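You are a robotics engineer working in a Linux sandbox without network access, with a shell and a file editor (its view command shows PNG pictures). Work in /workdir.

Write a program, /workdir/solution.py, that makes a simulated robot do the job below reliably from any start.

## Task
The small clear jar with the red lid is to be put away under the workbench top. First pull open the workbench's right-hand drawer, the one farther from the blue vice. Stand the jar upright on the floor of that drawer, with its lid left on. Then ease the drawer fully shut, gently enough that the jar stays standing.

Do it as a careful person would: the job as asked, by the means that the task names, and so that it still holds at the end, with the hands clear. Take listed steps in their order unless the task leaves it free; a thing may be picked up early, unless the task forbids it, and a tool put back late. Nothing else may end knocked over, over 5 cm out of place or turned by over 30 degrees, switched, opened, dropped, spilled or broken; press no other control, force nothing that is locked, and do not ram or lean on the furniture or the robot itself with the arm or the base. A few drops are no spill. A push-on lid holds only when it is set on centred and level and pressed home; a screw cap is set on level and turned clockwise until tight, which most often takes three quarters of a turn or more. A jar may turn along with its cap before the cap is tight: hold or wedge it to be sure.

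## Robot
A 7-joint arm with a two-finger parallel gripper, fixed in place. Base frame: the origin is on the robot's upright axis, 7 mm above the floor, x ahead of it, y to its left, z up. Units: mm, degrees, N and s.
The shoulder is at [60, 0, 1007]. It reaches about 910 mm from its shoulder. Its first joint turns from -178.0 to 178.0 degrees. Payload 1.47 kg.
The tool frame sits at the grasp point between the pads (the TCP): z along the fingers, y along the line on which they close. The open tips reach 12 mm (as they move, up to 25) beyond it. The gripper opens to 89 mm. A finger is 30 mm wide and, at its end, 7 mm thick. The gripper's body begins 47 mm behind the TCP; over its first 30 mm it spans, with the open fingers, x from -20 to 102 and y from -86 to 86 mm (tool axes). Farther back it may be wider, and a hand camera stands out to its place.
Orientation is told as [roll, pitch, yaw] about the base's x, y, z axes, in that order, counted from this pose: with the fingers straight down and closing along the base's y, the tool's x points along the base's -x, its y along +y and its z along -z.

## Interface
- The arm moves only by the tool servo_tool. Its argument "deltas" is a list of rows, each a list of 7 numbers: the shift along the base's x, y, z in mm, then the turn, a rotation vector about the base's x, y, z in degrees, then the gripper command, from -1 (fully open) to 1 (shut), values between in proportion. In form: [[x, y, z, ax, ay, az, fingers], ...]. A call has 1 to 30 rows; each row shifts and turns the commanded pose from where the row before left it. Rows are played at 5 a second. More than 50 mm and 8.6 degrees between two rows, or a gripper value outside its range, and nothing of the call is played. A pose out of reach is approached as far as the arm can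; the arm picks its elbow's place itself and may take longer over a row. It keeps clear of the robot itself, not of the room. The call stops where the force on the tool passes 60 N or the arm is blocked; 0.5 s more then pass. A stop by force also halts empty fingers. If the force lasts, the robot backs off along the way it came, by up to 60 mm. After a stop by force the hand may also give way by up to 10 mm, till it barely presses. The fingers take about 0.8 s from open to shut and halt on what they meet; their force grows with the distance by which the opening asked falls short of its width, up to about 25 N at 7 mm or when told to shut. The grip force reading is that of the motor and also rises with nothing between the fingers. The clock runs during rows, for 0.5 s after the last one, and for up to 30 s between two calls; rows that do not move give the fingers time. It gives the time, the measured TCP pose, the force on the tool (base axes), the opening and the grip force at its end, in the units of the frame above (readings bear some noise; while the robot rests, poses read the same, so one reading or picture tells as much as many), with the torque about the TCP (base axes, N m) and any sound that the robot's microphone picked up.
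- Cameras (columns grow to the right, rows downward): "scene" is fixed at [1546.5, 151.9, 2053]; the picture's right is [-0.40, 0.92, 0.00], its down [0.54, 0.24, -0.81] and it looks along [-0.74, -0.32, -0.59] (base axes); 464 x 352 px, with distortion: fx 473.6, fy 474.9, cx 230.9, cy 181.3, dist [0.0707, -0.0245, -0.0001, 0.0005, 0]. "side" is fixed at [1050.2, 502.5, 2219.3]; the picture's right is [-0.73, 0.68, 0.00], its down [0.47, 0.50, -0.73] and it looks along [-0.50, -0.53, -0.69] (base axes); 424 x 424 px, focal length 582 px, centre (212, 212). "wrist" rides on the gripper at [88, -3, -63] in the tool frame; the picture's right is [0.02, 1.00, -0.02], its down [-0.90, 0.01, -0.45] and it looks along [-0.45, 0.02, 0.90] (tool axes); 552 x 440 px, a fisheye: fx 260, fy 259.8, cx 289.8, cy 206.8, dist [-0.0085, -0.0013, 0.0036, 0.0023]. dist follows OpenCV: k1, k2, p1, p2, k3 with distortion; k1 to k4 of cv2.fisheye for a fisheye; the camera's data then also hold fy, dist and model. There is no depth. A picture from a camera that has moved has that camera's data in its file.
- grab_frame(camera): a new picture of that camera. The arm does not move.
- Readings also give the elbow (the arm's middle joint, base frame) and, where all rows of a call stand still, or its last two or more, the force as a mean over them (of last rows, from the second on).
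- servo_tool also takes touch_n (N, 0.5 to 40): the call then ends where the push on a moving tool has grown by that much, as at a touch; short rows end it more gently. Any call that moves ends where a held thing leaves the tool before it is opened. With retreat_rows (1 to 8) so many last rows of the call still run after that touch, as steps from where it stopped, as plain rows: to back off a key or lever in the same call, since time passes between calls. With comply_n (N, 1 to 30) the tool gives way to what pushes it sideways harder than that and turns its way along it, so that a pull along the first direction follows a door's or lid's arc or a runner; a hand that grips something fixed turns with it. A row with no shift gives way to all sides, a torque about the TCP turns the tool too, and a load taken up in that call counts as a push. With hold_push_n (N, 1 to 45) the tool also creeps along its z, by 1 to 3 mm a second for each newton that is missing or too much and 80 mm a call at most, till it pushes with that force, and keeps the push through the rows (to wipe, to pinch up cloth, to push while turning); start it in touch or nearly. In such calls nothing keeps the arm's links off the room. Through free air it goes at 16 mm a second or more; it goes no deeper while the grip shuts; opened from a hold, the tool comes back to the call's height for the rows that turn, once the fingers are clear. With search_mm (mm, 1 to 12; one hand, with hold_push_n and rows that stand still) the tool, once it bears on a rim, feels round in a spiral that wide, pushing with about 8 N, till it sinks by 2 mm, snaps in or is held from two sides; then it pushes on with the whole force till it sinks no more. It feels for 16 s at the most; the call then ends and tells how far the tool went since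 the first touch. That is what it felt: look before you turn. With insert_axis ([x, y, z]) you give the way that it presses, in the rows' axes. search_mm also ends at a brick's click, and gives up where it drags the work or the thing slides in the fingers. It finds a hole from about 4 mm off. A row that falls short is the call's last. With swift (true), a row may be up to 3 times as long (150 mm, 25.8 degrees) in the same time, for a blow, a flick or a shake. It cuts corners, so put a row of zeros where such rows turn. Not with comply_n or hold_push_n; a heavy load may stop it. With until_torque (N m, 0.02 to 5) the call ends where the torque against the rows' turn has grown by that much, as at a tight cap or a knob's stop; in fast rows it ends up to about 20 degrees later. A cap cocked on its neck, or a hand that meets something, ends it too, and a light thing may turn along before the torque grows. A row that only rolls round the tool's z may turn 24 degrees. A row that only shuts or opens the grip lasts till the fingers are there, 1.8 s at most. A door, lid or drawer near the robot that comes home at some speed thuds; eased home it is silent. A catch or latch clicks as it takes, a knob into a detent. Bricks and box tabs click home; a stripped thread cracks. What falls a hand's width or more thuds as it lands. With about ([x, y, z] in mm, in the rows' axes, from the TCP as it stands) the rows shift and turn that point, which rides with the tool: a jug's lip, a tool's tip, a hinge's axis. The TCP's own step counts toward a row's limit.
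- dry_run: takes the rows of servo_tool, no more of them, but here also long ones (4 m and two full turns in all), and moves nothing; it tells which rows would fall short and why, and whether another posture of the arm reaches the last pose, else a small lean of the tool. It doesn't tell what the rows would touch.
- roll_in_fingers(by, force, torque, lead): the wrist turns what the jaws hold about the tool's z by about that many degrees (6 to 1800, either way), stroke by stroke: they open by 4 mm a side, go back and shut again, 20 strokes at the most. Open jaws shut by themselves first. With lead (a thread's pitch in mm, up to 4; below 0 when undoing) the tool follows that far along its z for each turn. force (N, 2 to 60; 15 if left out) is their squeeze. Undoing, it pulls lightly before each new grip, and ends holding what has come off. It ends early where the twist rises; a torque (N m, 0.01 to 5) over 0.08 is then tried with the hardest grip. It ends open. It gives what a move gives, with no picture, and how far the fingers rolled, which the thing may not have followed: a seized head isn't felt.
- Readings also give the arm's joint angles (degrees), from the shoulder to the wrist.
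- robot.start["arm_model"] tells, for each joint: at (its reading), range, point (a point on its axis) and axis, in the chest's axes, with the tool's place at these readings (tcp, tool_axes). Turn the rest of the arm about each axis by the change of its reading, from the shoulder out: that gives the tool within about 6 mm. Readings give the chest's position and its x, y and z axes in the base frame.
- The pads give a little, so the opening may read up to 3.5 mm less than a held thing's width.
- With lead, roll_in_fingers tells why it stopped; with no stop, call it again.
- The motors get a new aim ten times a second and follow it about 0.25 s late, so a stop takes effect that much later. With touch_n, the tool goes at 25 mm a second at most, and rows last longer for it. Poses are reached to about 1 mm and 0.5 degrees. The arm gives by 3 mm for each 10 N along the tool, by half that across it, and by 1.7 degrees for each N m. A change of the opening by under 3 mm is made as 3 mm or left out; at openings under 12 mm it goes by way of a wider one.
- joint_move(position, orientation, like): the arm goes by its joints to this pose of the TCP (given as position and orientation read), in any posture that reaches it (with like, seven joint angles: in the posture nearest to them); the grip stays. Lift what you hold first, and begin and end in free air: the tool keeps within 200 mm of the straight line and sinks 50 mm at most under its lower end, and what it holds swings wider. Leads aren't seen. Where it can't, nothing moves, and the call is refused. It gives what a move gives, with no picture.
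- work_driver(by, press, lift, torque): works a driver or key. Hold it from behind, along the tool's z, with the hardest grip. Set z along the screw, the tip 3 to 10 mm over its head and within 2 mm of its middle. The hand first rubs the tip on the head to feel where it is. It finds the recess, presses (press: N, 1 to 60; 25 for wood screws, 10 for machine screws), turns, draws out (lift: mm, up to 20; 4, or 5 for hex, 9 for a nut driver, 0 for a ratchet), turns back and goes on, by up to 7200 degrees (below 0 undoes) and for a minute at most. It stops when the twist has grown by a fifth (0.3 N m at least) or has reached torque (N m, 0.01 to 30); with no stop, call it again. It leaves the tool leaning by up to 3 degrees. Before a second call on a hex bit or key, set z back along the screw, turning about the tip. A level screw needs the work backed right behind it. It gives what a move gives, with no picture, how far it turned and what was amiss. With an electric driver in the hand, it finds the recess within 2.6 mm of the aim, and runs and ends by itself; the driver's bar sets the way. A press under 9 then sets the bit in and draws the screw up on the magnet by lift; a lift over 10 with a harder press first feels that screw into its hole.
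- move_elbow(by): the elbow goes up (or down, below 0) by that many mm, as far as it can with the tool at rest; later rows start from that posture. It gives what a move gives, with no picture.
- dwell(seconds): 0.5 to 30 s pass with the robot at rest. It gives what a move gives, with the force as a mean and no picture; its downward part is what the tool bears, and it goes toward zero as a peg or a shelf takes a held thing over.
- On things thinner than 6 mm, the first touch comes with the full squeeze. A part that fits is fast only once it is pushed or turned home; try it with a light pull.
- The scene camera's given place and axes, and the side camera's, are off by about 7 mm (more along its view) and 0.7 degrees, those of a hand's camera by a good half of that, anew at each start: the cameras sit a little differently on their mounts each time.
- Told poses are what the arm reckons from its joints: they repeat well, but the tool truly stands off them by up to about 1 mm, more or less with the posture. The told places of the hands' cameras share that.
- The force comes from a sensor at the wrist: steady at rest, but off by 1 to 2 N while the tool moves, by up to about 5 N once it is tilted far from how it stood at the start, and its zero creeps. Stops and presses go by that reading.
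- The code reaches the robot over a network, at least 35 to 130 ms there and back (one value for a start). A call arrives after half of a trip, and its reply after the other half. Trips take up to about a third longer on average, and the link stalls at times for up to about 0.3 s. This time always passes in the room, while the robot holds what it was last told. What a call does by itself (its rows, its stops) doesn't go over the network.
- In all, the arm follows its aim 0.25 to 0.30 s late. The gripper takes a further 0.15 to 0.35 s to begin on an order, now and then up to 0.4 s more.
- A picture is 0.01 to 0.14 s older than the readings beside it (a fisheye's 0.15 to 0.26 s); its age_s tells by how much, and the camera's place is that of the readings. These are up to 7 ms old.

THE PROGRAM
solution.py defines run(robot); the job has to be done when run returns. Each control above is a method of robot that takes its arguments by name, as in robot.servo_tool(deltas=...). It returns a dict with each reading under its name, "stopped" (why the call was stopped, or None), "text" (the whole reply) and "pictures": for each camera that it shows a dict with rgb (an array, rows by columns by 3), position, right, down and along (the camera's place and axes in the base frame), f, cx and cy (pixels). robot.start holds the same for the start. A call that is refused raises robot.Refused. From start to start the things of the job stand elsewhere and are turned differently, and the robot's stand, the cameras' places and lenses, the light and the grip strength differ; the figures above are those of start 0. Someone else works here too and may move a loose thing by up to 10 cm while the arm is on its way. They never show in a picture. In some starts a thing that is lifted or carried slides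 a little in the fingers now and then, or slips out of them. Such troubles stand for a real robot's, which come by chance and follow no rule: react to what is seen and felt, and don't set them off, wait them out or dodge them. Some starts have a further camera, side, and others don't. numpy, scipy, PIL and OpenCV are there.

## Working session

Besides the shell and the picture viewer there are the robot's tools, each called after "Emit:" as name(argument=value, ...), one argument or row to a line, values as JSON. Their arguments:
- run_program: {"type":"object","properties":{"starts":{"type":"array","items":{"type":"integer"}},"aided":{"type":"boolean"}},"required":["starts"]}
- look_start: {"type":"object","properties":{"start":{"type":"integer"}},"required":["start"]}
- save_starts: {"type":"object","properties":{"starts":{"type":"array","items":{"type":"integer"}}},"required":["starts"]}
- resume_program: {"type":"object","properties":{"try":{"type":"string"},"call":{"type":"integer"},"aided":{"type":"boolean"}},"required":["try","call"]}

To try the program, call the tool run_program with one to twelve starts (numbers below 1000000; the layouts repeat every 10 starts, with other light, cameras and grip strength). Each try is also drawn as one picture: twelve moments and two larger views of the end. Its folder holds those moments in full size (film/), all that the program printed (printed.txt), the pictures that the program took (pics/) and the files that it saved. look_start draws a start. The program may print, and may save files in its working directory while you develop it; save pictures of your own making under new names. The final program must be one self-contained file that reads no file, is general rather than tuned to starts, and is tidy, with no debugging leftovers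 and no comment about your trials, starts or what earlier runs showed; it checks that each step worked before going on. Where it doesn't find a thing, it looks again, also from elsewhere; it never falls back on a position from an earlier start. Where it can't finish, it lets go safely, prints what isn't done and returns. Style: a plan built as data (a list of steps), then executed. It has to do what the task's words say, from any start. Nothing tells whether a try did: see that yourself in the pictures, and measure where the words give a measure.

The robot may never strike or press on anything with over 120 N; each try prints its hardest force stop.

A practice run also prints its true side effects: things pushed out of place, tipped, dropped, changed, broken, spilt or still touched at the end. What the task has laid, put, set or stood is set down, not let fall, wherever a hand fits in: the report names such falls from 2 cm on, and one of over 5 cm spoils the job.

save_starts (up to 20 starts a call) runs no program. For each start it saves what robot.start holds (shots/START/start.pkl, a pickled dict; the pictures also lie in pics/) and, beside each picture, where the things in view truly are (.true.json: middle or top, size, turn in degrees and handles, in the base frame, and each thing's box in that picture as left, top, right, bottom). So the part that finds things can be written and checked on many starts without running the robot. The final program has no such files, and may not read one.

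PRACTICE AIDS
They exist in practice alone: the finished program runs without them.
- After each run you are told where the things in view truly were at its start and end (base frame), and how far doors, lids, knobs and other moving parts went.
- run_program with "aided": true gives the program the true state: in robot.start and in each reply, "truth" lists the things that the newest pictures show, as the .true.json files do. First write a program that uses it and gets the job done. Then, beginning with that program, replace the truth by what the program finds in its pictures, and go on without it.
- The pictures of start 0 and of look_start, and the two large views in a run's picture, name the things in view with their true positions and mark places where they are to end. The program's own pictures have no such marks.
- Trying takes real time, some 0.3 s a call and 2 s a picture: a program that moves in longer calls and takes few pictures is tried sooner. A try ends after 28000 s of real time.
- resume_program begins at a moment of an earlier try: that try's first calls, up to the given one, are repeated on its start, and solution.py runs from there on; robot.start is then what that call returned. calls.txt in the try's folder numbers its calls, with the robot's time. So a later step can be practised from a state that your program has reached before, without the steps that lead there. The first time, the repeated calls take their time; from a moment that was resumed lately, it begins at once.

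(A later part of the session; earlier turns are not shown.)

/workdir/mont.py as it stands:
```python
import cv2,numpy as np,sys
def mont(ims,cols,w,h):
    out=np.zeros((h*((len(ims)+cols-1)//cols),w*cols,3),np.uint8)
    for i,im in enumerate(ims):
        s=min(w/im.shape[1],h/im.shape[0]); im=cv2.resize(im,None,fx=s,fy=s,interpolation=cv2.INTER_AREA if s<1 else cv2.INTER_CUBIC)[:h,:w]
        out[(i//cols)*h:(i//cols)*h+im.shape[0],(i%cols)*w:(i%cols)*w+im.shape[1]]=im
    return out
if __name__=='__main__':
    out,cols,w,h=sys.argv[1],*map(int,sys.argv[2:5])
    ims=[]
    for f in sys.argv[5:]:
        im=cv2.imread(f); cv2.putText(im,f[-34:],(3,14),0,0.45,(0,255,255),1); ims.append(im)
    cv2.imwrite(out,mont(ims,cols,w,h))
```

View /workdir/m1.png

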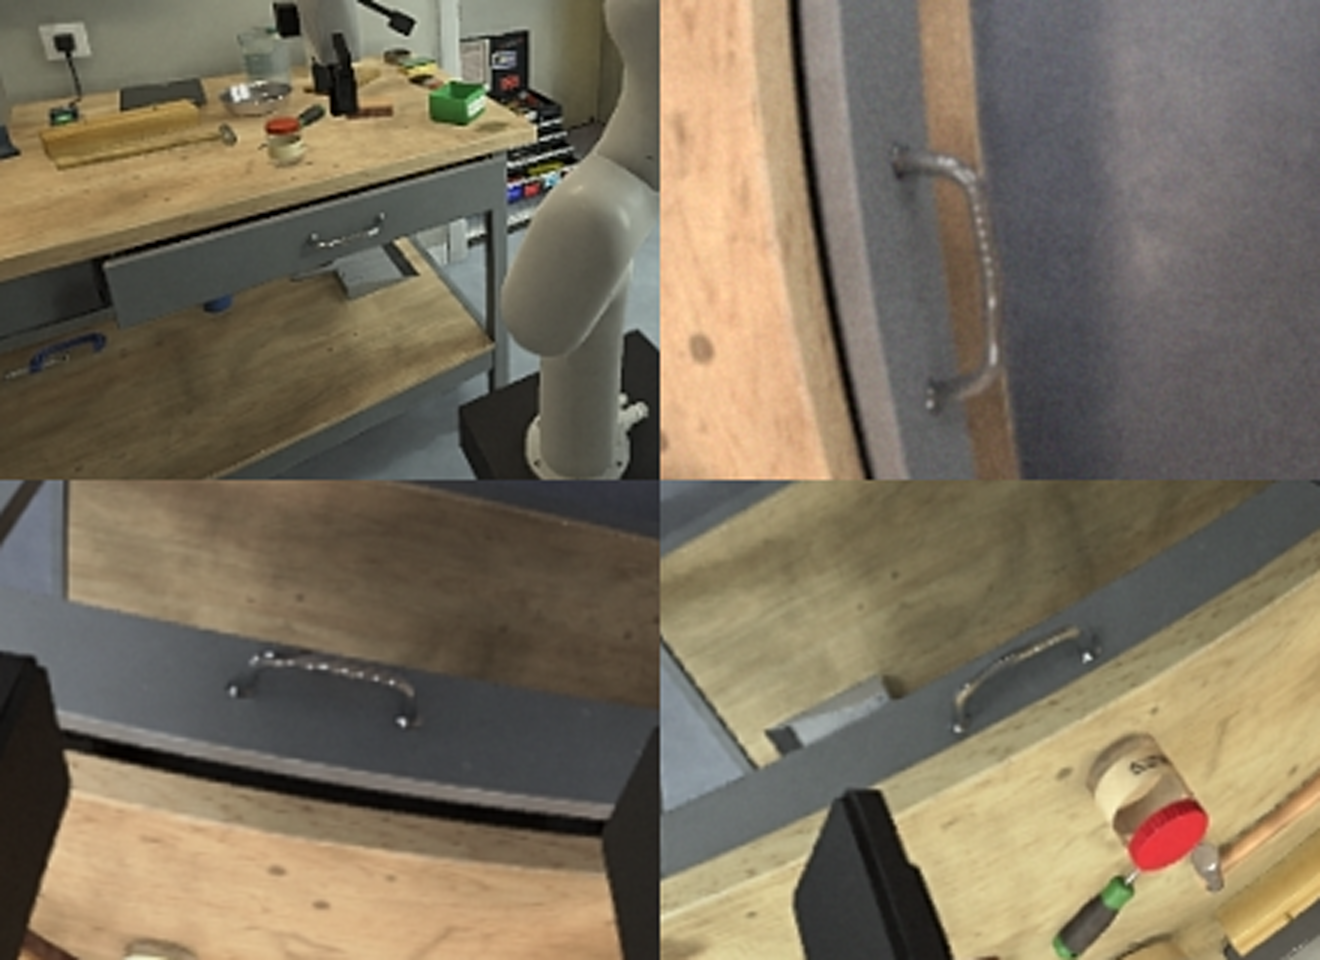

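```bash
cd /workdir; cat > base.py <<'E'
import numpy as np, cv2, pickle, time
from scipy.spatial.transform import Rotation as Rot
UP=np.array([0,0,1.]); R0=np.diag([-1.,1,-1]); SH=np.array([60.,0,1007])
def unit(v): v=np.asarray(v,float); return v/np.linalg.norm(v)
def axes(o): return Rot.from_euler('xyz',o,degrees=True).as_matrix()@R0
def aim(head,tilt,roll=0):
    """fingers tilted from straight down toward heading; roll 0: camera on the outer/upper side"""
    h=unit([head[0],head[1],0]); t=np.radians(tilt)
    z=h*np.sin(t)-UP*np.cos(t); x=h*np.cos(t)+UP*np.sin(t)
    return np.column_stack([x,np.cross(z,x),z])@Rot.from_euler('z',roll,degrees=True).as_matrix()
def project(c,P):
    P=np.asarray(P,float); d=P-c['position']
    x,y,z=d@c['right'],d@c['down'],d@c['along']
    k=c.get('dist'); fy=c.get('fy',c['f'])
    if c.get('model')=='fisheye':
        r=np.hypot(x,y)+1e-9; t=np.arctan2(r,z); t2=t*t
        s=t*(1+t2*(k[0]+t2*(k[1]+t2*(k[2]+t2*k[3]))))/r; a,b=x*s,y*s
    else:
        z=np.maximum(z,1e-3); a,b=x/z,y/z
        if k is not None:
            r2=a*a+b*b; s=1+r2*(k[0]+r2*(k[1]+r2*k[4]))
            a,b=a*s+2*k[2]*a*b+k[3]*(r2+2*a*a),b*s+k[2]*(r2+2*b*b)+2*k[3]*a*b
    return np.stack([c['cx']+c['f']*a,c['cy']+fy*b],-1)
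class Arm:
    def __init__(s,robot): s.r=robot; s.last=robot.start; s.g=-1; s.log=[]
    @property
    def p(s): return np.array(s.last['position'],float)
    @property
    def R(s): return axes(s.last['orientation'])
    def show(s,tag):
        l=s.last; print(tag,'t',l['t'],l['position'],l['orientation'],'F',l['force'],'M',l['moment'],'op',l['opening'],l['finger_force'],'J',l['joint angles'],'stop',l['stopped'],list(l['pictures']))
    def rows(s,p,R,step=40,turn=8):
        dp=np.asarray(p,float)-s.p; dr=Rot.from_matrix(R@s.R.T).as_rotvec(degrees=True)
        n=int(max(1,np.ceil(np.linalg.norm(dp)/step),np.ceil(np.linalg.norm(dr)/turn)))
        return [[*map(float,dp/n),*map(float,dr/n),float(s.g)]]*n
    def move(s,p,R=None,step=40,turn=8,tag='move',**kw):
        R=s.R if R is None else R
        rows=s.rows(p,R,step,turn)
        for i in range(0,len(rows),30):
            s.last=s.r.servo_tool(deltas=rows[i:i+30],**kw); s.show(tag)
            if s.last['stopped']: print(s.last['text']); return False
        return True
    def grip(s,mm,n=2):
        s.g=float(np.clip(1-2*mm/89,-1,1)); s.last=s.r.servo_tool(deltas=[[0,0,0,0,0,0,s.g]]*n); s.show('grip')
    def jmove(s,p,R,like):
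        o=Rot.from_matrix(R@R0).as_euler('xyz',degrees=True)
        s.last=s.r.joint_move(position=[float(v) for v in p],orientation=[float(v) for v in o],like=[float(v) for v in like]); s.show('jmove')
    def snap(s,tag,cam='wrist'):
        r=s.r.grab_frame(camera=cam); c=dict(r['pictures'][cam]); c['rgb']=np.array(c['rgb'])
        c.update(tag=tag,truth=r.get('truth'),tcp=s.p,R=s.R,opening=s.last['opening']); s.log.append(c); return c
    def save(s): pickle.dump(s.log,open('log.pkl','wb'))
E
cat base.py > solution.py; cat >> solution.py <<'E'
def run(robot):
    a=Arm(robot); th={t['name']:t for t in robot.start['truth']}
    d=th['right workbench drawer']; h=np.array(d['handles'][0]); n=h-d['centre']; n[2]=0; n=unit(n); u=np.cross(UP,n); h0=h-n*d['now']
    jar=np.array(th['nut jar']['centre'])
    try:
        head=unit((a.p-SH)*[1,1,0]); az=np.degrees(np.arctan2(head[1],head[0]))
        t=time.time()
        a.jmove(SH+head*450+UP*170,aim(head,55),[az,-20,0,110,0,40,0]); a.snap('survey'); print(time.time()-t)
        a.move(h0+n*150+UP*330,aim(-n,50)); print(a.last['text']); print(a.last.keys()); a.snap('s2'); print(time.time()-t)
        a.move(h0+n*20+UP*300,aim(-n,35)); a.snap('s3')
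        a.move(h+n*120+UP*60,aim(-n,60)); a.snap('h1')
        a.move(h+n*100+UP*60,aim(-n,60,90)); a.snap('h2'); a.snap('h2s','scene')
        a.move(h+n*100+UP*60,aim(-n,60,0));
        a.move(h+n*100+UP*60,aim(-n,60,-90)); a.snap('h3')
        a.grip(36,4)
        a.move(h+n*60+UP*0,aim(-n,70,-90)); a.snap('h4'); a.snap('h4s','scene')
        a.move(h+n*100+UP*150,aim(-n,40,-90)); a.snap('h5')
    finally: a.save()
E
```

```text
(no output)
```

Emit:
run_program(
  starts=[0,5],
  aided=true,
)

```text
start 0: the program ran to its end; ended at 24 s after 20 calls; force stops 0; side effects: none; picture: runs/002_start0/film.png
truly, at the start (base frame, mm): right workbench drawer middle [192.0, -897.0, 728.0], slid to 0.0 (shut 0.0, open 544.0); nut jar middle [285.0, -822.0, 893.0], turned 76.0 degrees
truly, at the end (base frame, mm): right workbench drawer middle [192.0, -897.0, 728.0], slid to 0.0 (shut 0.0, open 544.0); nut jar middle [285.0, -822.0, 893.0], turned 76.0 degrees; jar lid middle [285.0, -822.0, 930.0], turned 76.0 degrees; cross screwdriver middle [167.0, -913.0, 867.0], turned -12.0 degrees; hammer middle [469.0, -901.0, 868.0], turned -156.0 degrees; spent battery tub middle [-148.0, -832.0, 890.0], turned -126.0 degrees
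truly, parts that move: right workbench drawer slides from 0 (shut) to 544 (open) mm: 0 at the start, 0 to 0 on the way, 0 at the end
jmove t 3.9 [388.1, -308.4, 1176.9] [0.1, 54.9, 136.8] F [1.0, 1.4, 0.4] M [-0.09, 0.12, -0.21] op 88.9 0.0 J [-62.9, -41.2, 17.4, 142.5, 29.4, 24.1, -21.4] stop None []
5.7713072299957275
move t 6.1 [187.4, -515.1, 1082.3] [-0.3, 49.8, 90.8] F [0.1, 1.7, -0.1] M [-0.19, 0.0, -0.01] op 88.9 0.1 J [-117.9, -23.0, 42.5, 138.7, 9.5, 10.3, 9.6] stop None []
t: 6.1
position: [187.4, -515.1, 1082.3]
orientation: [-0.3, 49.8, 90.8]
force: [0.1, 1.7, -0.1]
moment: [-0.19, 0.0, -0.01]
opening: 88.9
finger_force: 0.1
joint angles: [-117.9, -23.0, 42.5, 138.7, 9.5, 10.3, 9.6]
elbow: [127.9, 52.9, 1292.0]
joints allow a turn about the tool's z of: [210.0, -230.0]
chest position: [-0.1, 0.0, 1007.0]
chest axes: [[1.0, 0.0, 0.0], [0.0, 1.0, 0.0], [0.0, 0.0, 1.0]]
dict_keys(['stopped', 'text', 't', 'position', 'orientation', 'force', 'moment', 'opening', 'finger_force', 'joint angles', 'elbow', "joints allow a turn about the tool's z of", 'chest position', 'chest axes', 'truth', 'pictures'])
8.833794832229614
move t 7.8 [188.5, -645.2, 1051.2] [0.2, 35.3, 90.6] F [-0.4, 1.3, 0.1] M [-0.17, -0.05, 0.03] op 88.9 0.0 J [-127.5, 20.6, 57.4, 100.3, -41.3, 38.8, 38.4] stop None []
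move t 9.8 [187.8, -544.5, 812.0] [0.1, 60.0, 91.0] F [0.1, 2.3, -0.2] M [-0.18, 0.0, -0.02] op 88.9 0.1 J [-117.4, 27.1, 42.8, 133.3, -151.3, 40.9, 146.9] stop None []
move t 12.8 [187.0, -564.9, 812.6] [-59.8, 0.0, 0.8] F [0.1, 2.4, 0.0] M [-0.19, 0.0, -0.02] op 88.9 0.0 J [-156.1, 92.8, 78.2, 135.9, -160.5, 69.6, 175.1] stop None []
move t 15.9 [188.0, -564.8, 811.1] [0.1, 60.2, 91.0] F [0.3, 2.3, -0.1] M [-0.18, 0.02, -0.05] op 88.9 0.1 J [-144.2, 56.7, 68.6, 132.8, -152.3, 55.1, 116.0] stop None []
move t 18.9 [187.7, -564.8, 812.3] [60.0, -0.1, -179.4] F [-0.2, 2.2, 0.0] M [-0.18, -0.01, 0.01] op 88.9 0.1 J [-123.4, 33.2, 48.5, 129.8, -150.2, 42.3, 49.6] stop None []
grip t 21.3 [188.0, -565.0, 811.4] [60.0, 0.0, -179.4] F [-0.1, 2.0, -0.1] M [-0.17, -0.01, 0.01] op 36.1 0.0 J [-123.3, 33.4, 48.5, 129.7, -150.2, 42.4, 49.6] stop None []
move t 22.2 [188.5, -605.1, 752.3] [69.8, -0.2, -179.5] F [0.2, 2.0, 0.2] M [-0.08, 0.01, -0.03] op 36.1 0.0 J [-117.6, 50.9, 42.0, 123.0, -166.5, 59.4, 53.5] stop None []
move t 23.8 [188.2, -564.7, 901.8] [40.2, 0.4, -179.0] F [0.1, 1.8, 0.0] M [-0.21, 0.01, -0.01] op 36.1 0.1 J [-125.9, 16.9, 46.5, 125.2, -83.9, 14.4, -7.8] stop None []

start 5: the program ran to its end; ended at 24 s after 20 calls; force stops 0; side effects: none; picture: runs/002_start5/film.png
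truly, at the start (base frame, mm): right workbench drawer middle [212.0, -804.0, 734.0], slid to 85.5 (shut 0.0, open 544.0); nut jar middle [268.0, -752.0, 899.0], turned -94.0 degrees
truly, at the end (base frame, mm): right workbench drawer middle [212.0, -804.0, 734.0], slid to 85.5 (shut 0.0, open 544.0); nut jar middle [268.0, -752.0, 899.0], turned -94.0 degrees; jar lid middle [268.0, -752.0, 935.0], turned -94.0 degrees; cable clip box middle [-23.0, -742.0, 725.0], turned -165.0 degrees; cross screwdriver middle [234.0, -902.0, 874.0], turned 43.0 degrees
truly, parts that move: right workbench drawer slides from 0 (shut) to 544 (open) mm: 85.5 at the start, 85.5 to 85.5 on the way, 85.5 at the end
jmove t 2.7 [299.4, -380.9, 1176.8] [-0.2, 55.0, 121.9] F [0.0, 0.4, -0.6] M [-0.1, -0.04, -0.05] op 88.9 0.0 J [-36.5, -41.7, -18.8, 142.5, -32.2, 24.6, 23.7] stop None []
3.4433979988098145
move t 4.5 [190.2, -508.8, 1087.4] [-0.2, 50.1, 94.4] F [0.7, 0.1, -0.1] M [-0.03, 0.06, -0.07] op 88.9 0.0 J [-60.4, -18.9, -15.7, 136.8, -44.7, 15.6, 46.4] stop None []
t: 4.5
position: [190.2, -508.8, 1087.4]
orientation: [-0.2, 50.1, 94.4]
force: [0.7, 0.1, -0.1]
moment: [-0.03, 0.06, -0.07]
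opening: 88.9
finger_force: 0.0
joint angles: [-60.4, -18.9, -15.7, 136.8, -44.7, 15.6, 46.4]
elbow: [24.1, 34.1, 1301.1]
joints allow a turn about the tool's z of: [210.0, -240.0]
chest position: [-0.1, -0.1, 1007.1]
chest axes: [[1.0, 0.0, 0.0], [0.0, 1.0, 0.0], [0.0, 0.0, 1.0]]
dict_keys(['stopped', 'text', 't', 'position', 'orientation', 'force', 'moment', 'opening', 'finger_force', 'joint angles', 'elbow', "joints allow a turn about the tool's z of", 'chest position', 'chest axes', 'truth', 'pictures'])
5.756325006484985
move t 6.2 [200.1, -637.2, 1056.9] [0.4, 34.8, 94.2] F [0.6, -0.4, 0.4] M [0.05, 0.09, -0.06] op 88.9 0.1 J [-53.6, 11.6, -24.7, 103.2, -1.8, 31.8, 10.8] stop None []
move t 9.1 [186.4, -452.0, 817.1] [0.0, 59.9, 94.2] F [0.7, -0.4, -0.2] M [0.01, 0.04, -0.08] op 88.9 0.1 J [1.3, 71.5, -69.7, 158.2, -10.4, -61.6, 76.4] stop None []
move t 12.2 [187.1, -471.8, 816.8] [-60.1, 0.2, 4.0] F [1.0, 0.1, -0.3] M [-0.04, 0.07, -0.14] op 88.9 0.0 J [-20.6, 44.9, -46.3, 154.9, 7.1, -59.3, 127.0] stop None []
move t 15.4 [187.4, -472.0, 816.5] [0.2, 60.1, 94.3] F [0.8, 0.3, -0.5] M [-0.09, 0.06, -0.1] op 88.9 0.0 J [-1.8, 71.6, -69.7, 154.4, -11.3, -60.7, 75.9] stop None []
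move t 18.5 [187.1, -471.7, 816.7] [59.9, 0.0, -176.0] F [0.6, 0.2, -0.7] M [-0.1, 0.04, -0.07] op 88.9 0.1 J [4.3, 98.1, -81.1, 152.1, -22.7, -67.9, 17.6] stop None []
grip t 20.8 [187.1, -472.0, 816.6] [59.9, 0.0, -176.1] F [0.7, 0.2, -0.7] M [-0.1, 0.05, -0.09] op 35.9 0.1 J [4.3, 98.2, -81.1, 152.1, -22.7, -67.8, 17.7] stop None []
move t 22.1 [190.9, -511.9, 756.8] [70.2, 0.1, -175.6] F [0.9, -0.2, -0.6] M [-0.07, 0.02, -0.11] op 35.9 0.0 J [1.4, 105.1, -63.7, 142.1, 8.9, -60.3, 7.8] stop None []
move t 23.7 [187.7, -472.5, 907.1] [40.1, 0.1, -175.7] F [0.2, 0.1, -0.2] M [-0.02, 0.04, -0.03] op 35.9 0.0 J [-0.9, 58.7, -100.7, 135.9, -81.4, -53.2, 22.4] stop None []
```

```bash
cd /workdir; ls -R runs/002_start0; cat runs/002_start0/calls.txt | cut -c1-200; python3 mont.py m1.png 3 640 510 runs/002_start0/pics/*wrist.png;  python3 mont.py m2.png 3 640 510 runs/002_start5/pics/*wrist.png
```

```text
runs/002_start0:
calls.txt
film
film.png
log.pkl
pics
printed.txt
solution.py

runs/002_start0/film:
00_0s.png
01_6s.png
02_6s.png
03_13s.png
04_13s.png
05_13s.png
06_13s.png
07_19s.png
08_19s.png
09_22s.png
10_22s.png
11_24s.png

runs/002_start0/pics:
000_scene.json
000_scene.png
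000_side.json
000_side.png
000_wrist.json
000_wrist.png
002_wrist.json
002_wrist.png
005_wrist.json
005_wrist.png
007_wrist.json
007_wrist.png
009_wrist.json
009_wrist.png
012_wrist.json
012_wrist.png
013_scene.json
013_scene.png
017_wrist.json
017_wrist.png
020_wrist.json
020_wrist.png
021_scene.json
021_scene.png
023_wrist.json
023_wrist.png
1 3.9 s joint_move
2 3.9 s grab_frame
3 6.1 s servo_tool
4 6.2 s grab_frame
5 7.8 s servo_tool
6 7.8 s grab_frame
7 9.8 s servo_tool
8 9.8 s grab_frame
9 12.8 s servo_tool
10 12.9 s grab_frame
11 12.9 s grab_frame
12 15.9 s servo_tool
13 18.9 s servo_tool
14 18.9 s grab_frame
15 21.3 s servo_tool
16 22.2 s servo_tool
17 22.3 s grab_frame
18 22.4 s grab_frame
19 23.8 s servo_tool
20 23.9 s grab_frame
```

View /workdir/runs/002_start5/film.png

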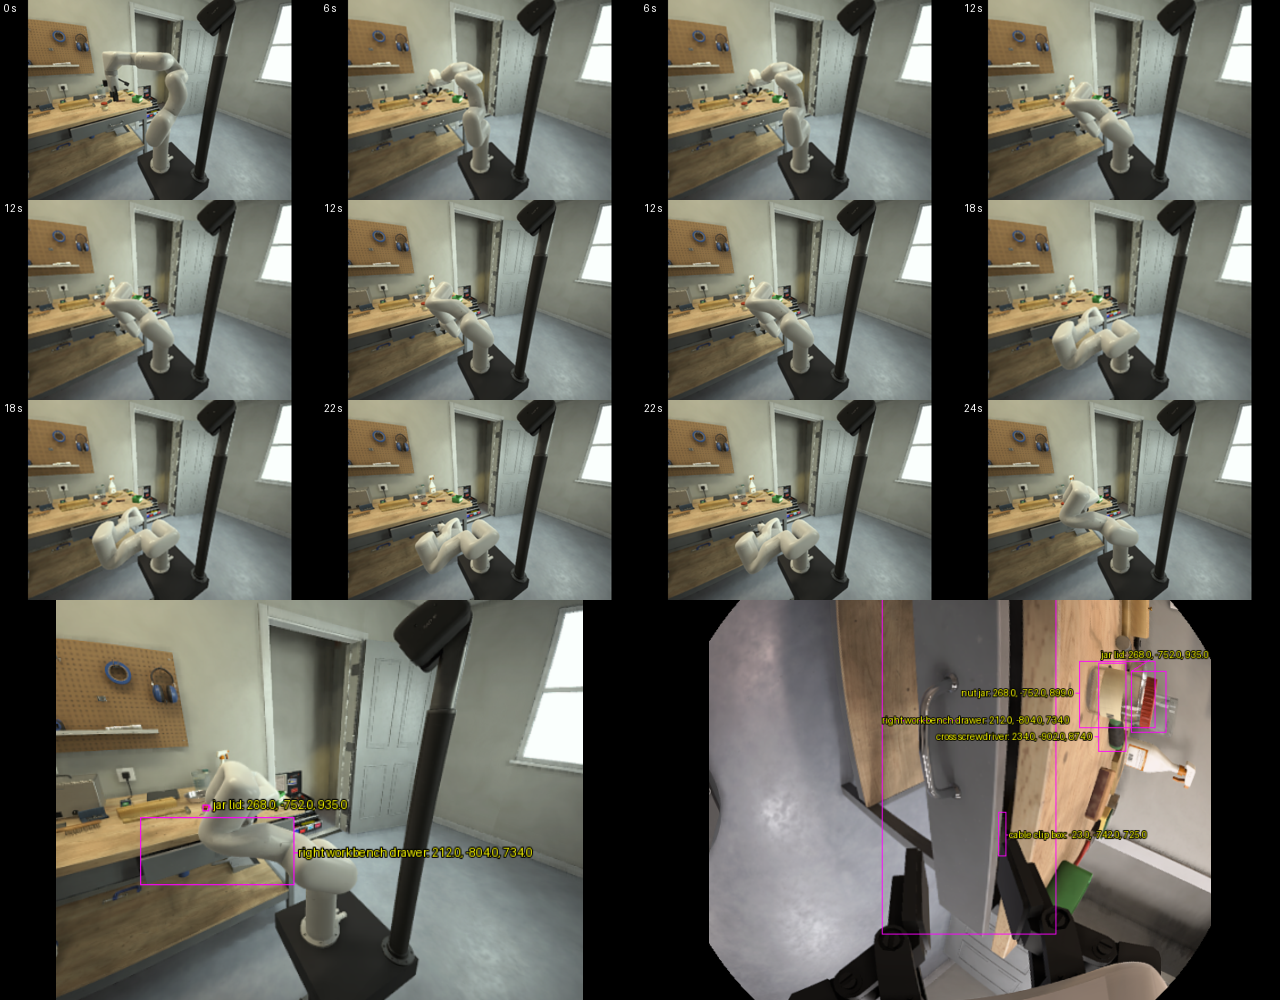

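View /workdir/m1.png

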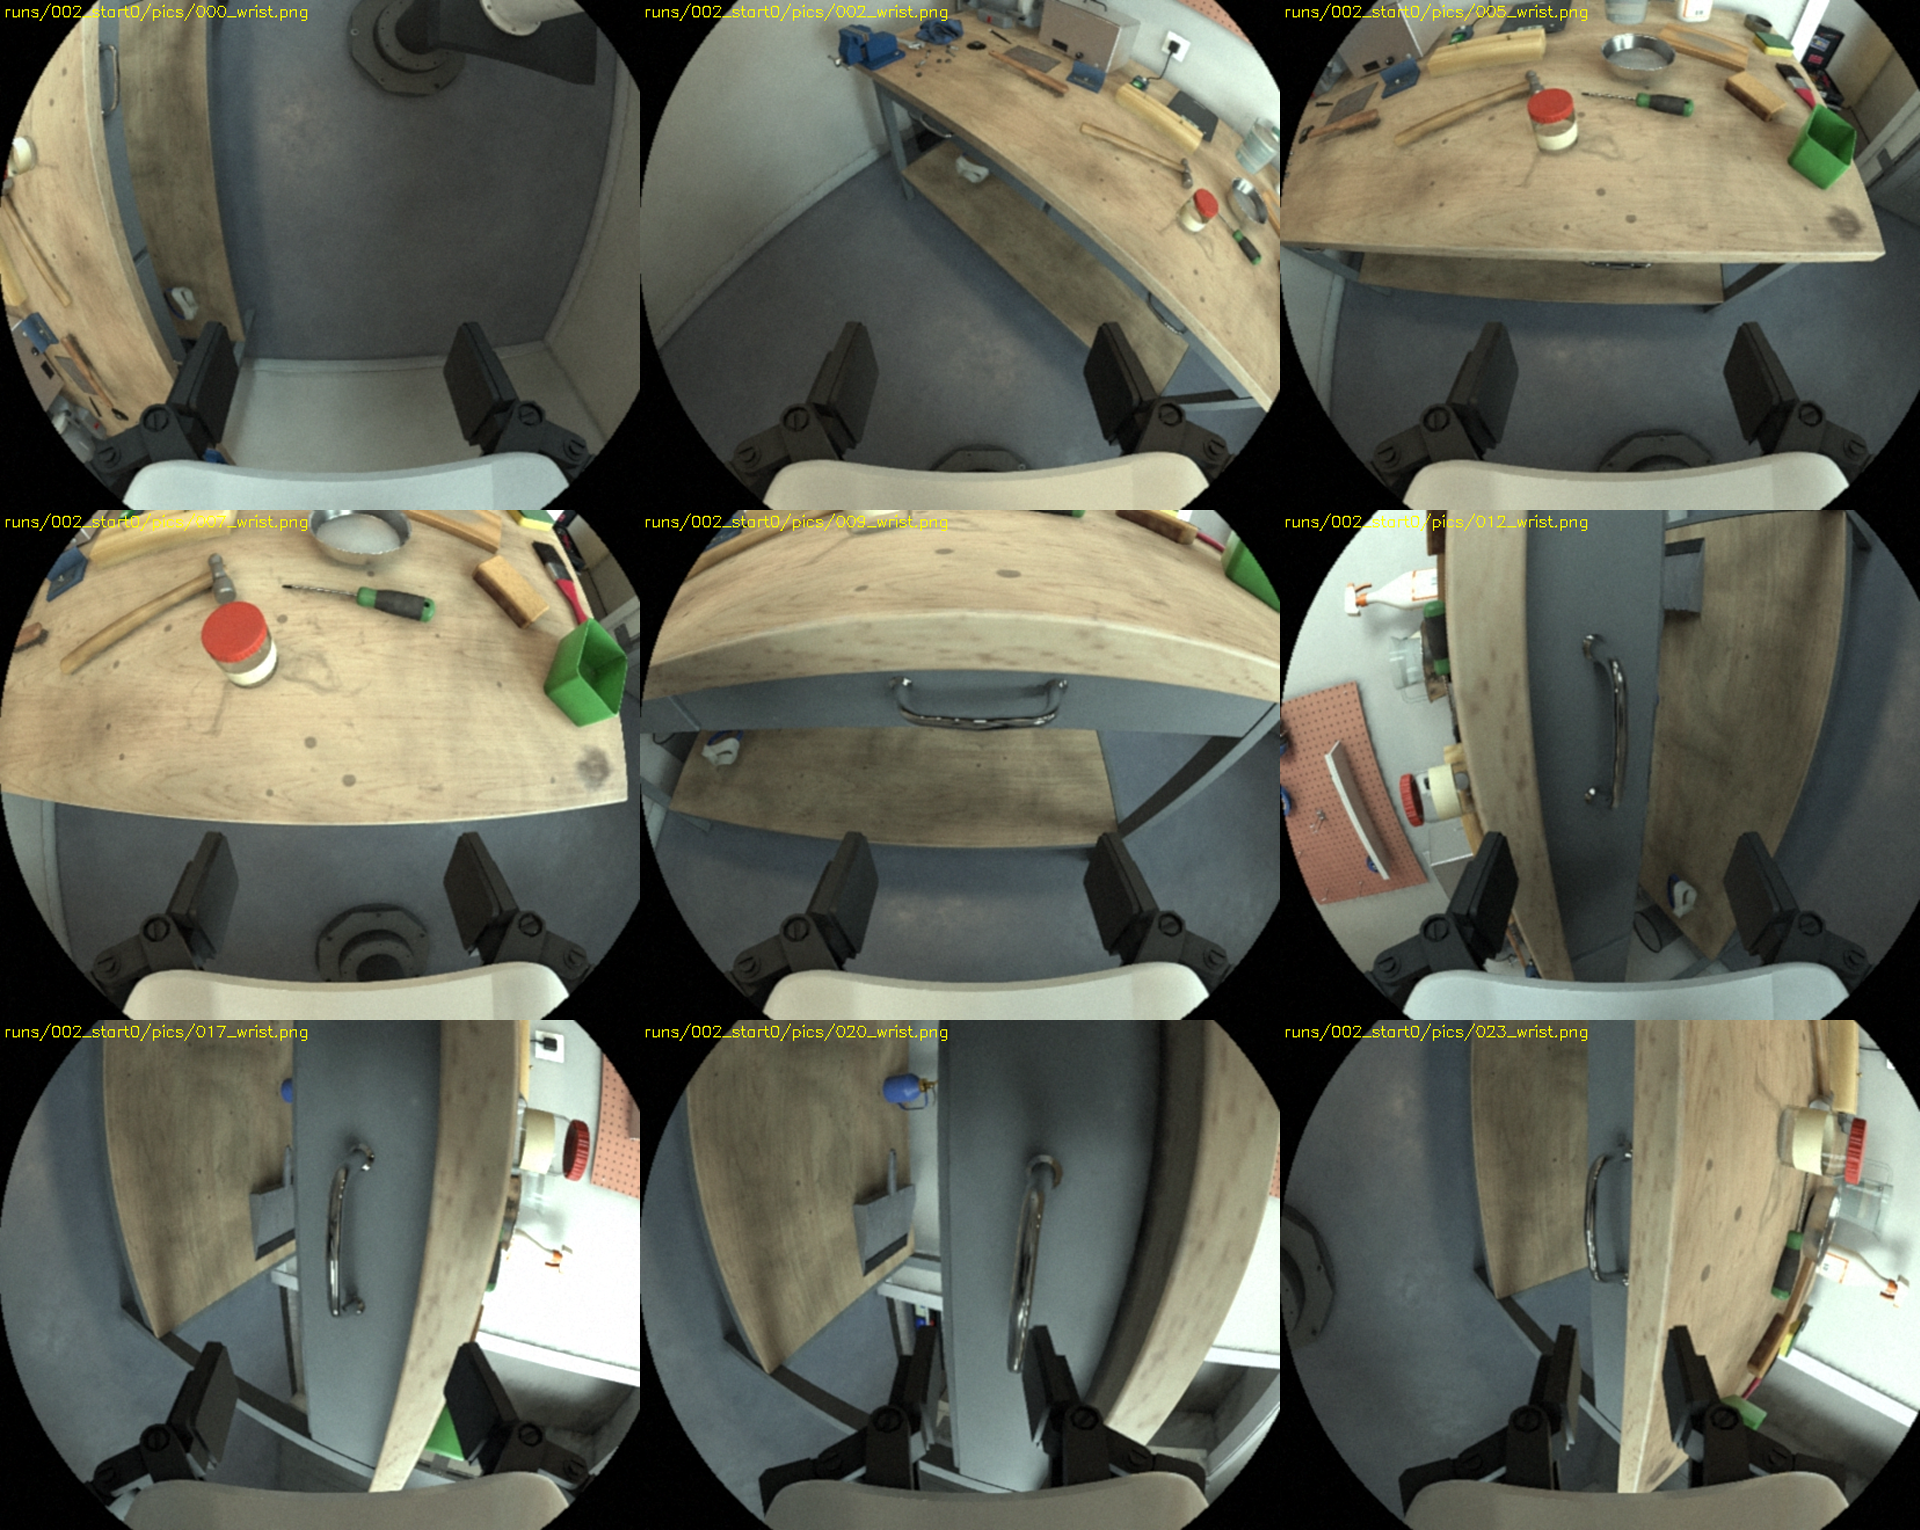

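View /workdir/m2.png

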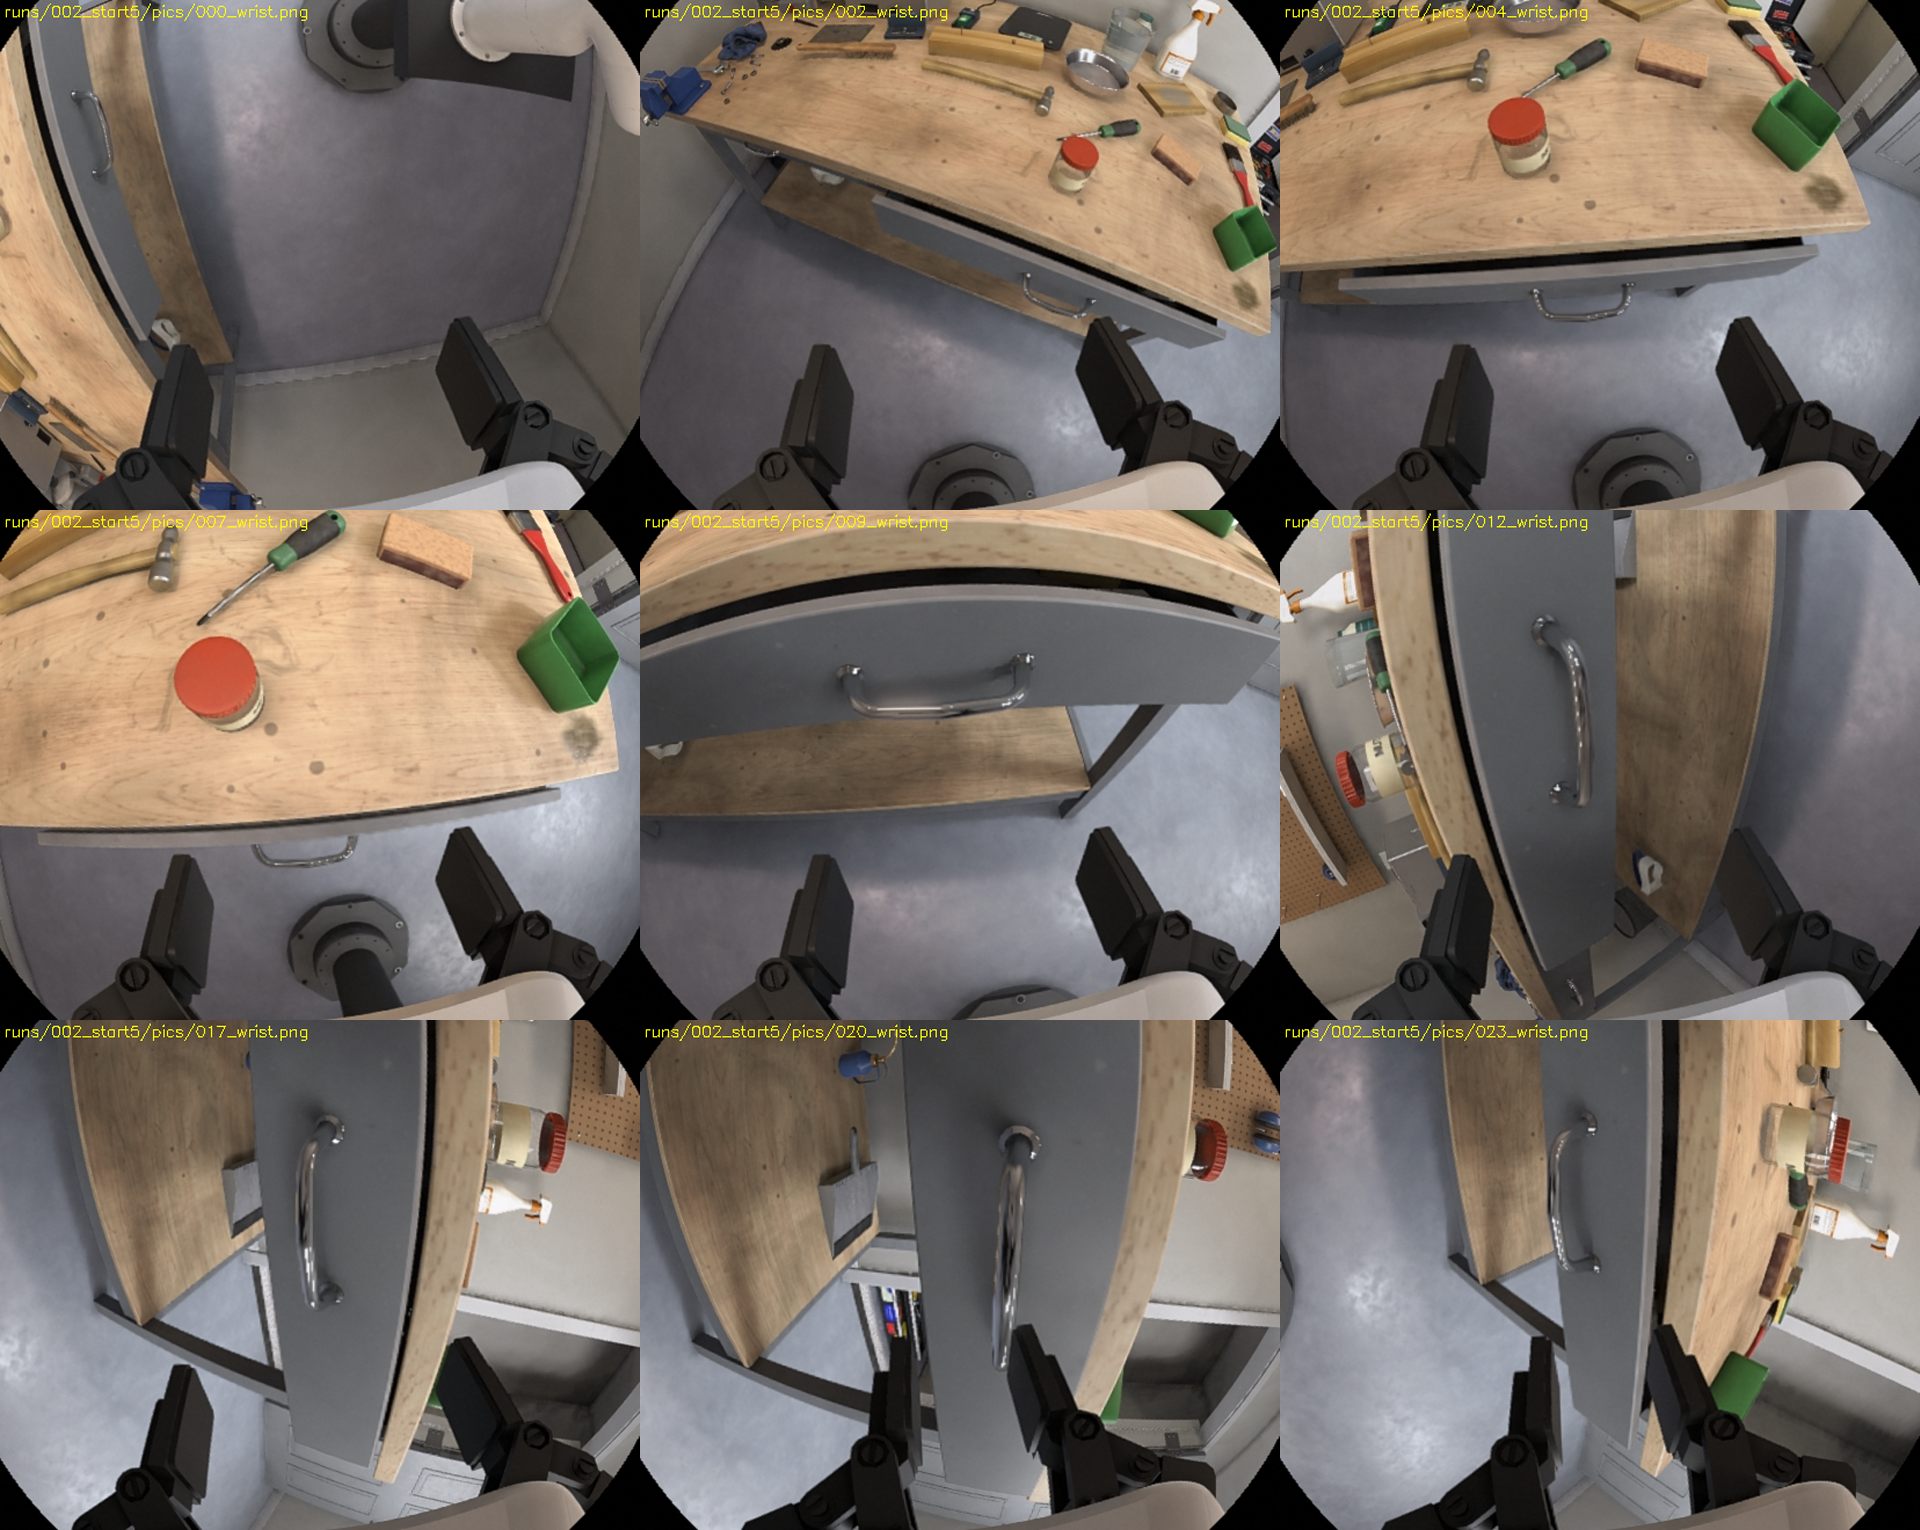

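```bash
cd /workdir; cat > rect.py <<'E'
from base import *
import json,glob
def truth(s):
    th={}
    for f in glob.glob(f'shots/{s%10}/pics/*.true.json'):
        for t in json.load(open(f))['things']: th[t['name']]=t
    d=th['right workbench drawer']; h=np.array(d['handles'][0]); n=h-d['centre']; n[2]=0; n=unit(n); u=np.cross(UP,n); h0=h-n*d['now']
    return dict(h=h,h0=h0,n=n,u=u,now=d['now'],jar=th['nut jar'],top=th['nut jar']['foot_top_z'][0])
def rect(c,o,ex,ey,xr,yr,res,grid=50):
    X,Y=np.meshgrid(np.arange(xr[0],xr[1],res),np.arange(yr[0],yr[1],res))
    uv=project(c,o+X[...,None]*ex+Y[...,None]*ey).astype(np.float32)
    im=cv2.remap(np.ascontiguousarray(c['rgb'][...,::-1]),uv[...,0],uv[...,1],cv2.INTER_CUBIC)
    if grid:
        for x in range(int(np.ceil(xr[0]/grid))*grid,xr[1],grid):
            for y in range(int(np.ceil(yr[0]/grid))*grid,yr[1],grid):
                cv2.circle(im,(int((x-xr[0])/res),int((y-yr[0])/res)),1 if x or y else 3,(0,255,0),-1)
            cv2.putText(im,str(x),(int((x-xr[0])/res),10),0,0.35,(255,0,255),1)
        for y in range(int(np.ceil(yr[0]/grid))*grid,yr[1],grid): cv2.putText(im,str(y),(0,int((y-yr[0])/res)),0,0.35,(255,0,255),1)
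    return im
E
python3 - <<'E'
from rect import *
L=pickle.load(open('runs/002_start5/log.pkl','rb')); T=truth(5); c={x['tag']:x for x in L}
u,n,h0,h=T['u'],T['n'],T['h0'],T['h']
ims=[rect(c[k],h0+UP*102,u,n,(-600,600),(-60,200),0.7) for k in('s2','s3')]
ims+=[rect(c['h1'],h0+UP*102,u,n,(-600,600),(-60,100),0.7)]
ims+=[rect(c[k],h-n*35,u,-UP,(-600,600),(-100,100),0.7) for k in('h2','h3')]
cv2.imwrite('m1.png',np.vstack(ims))
ims=[rect(c[k],h,u,n,(-120,120),(-60,30),0.3,20) for k in('s2','s3','h1','h5')]
L=pickle.load(open('runs/002_start0/log.pkl','rb')); T=truth(0); c={x['tag']:x for x in L}
u,n,h0,h=T['u'],T['n'],T['h0'],T['h']
im2=[rect(c[k],h,u,n,(-120,120),(-60,30),0.3,20) for k in('s2','h3','h1','h5')]
cv2.imwrite('m2.png',np.hstack([np.vstack(ims),np.vstack(im2)]))
E
```

```text
(no output)
```

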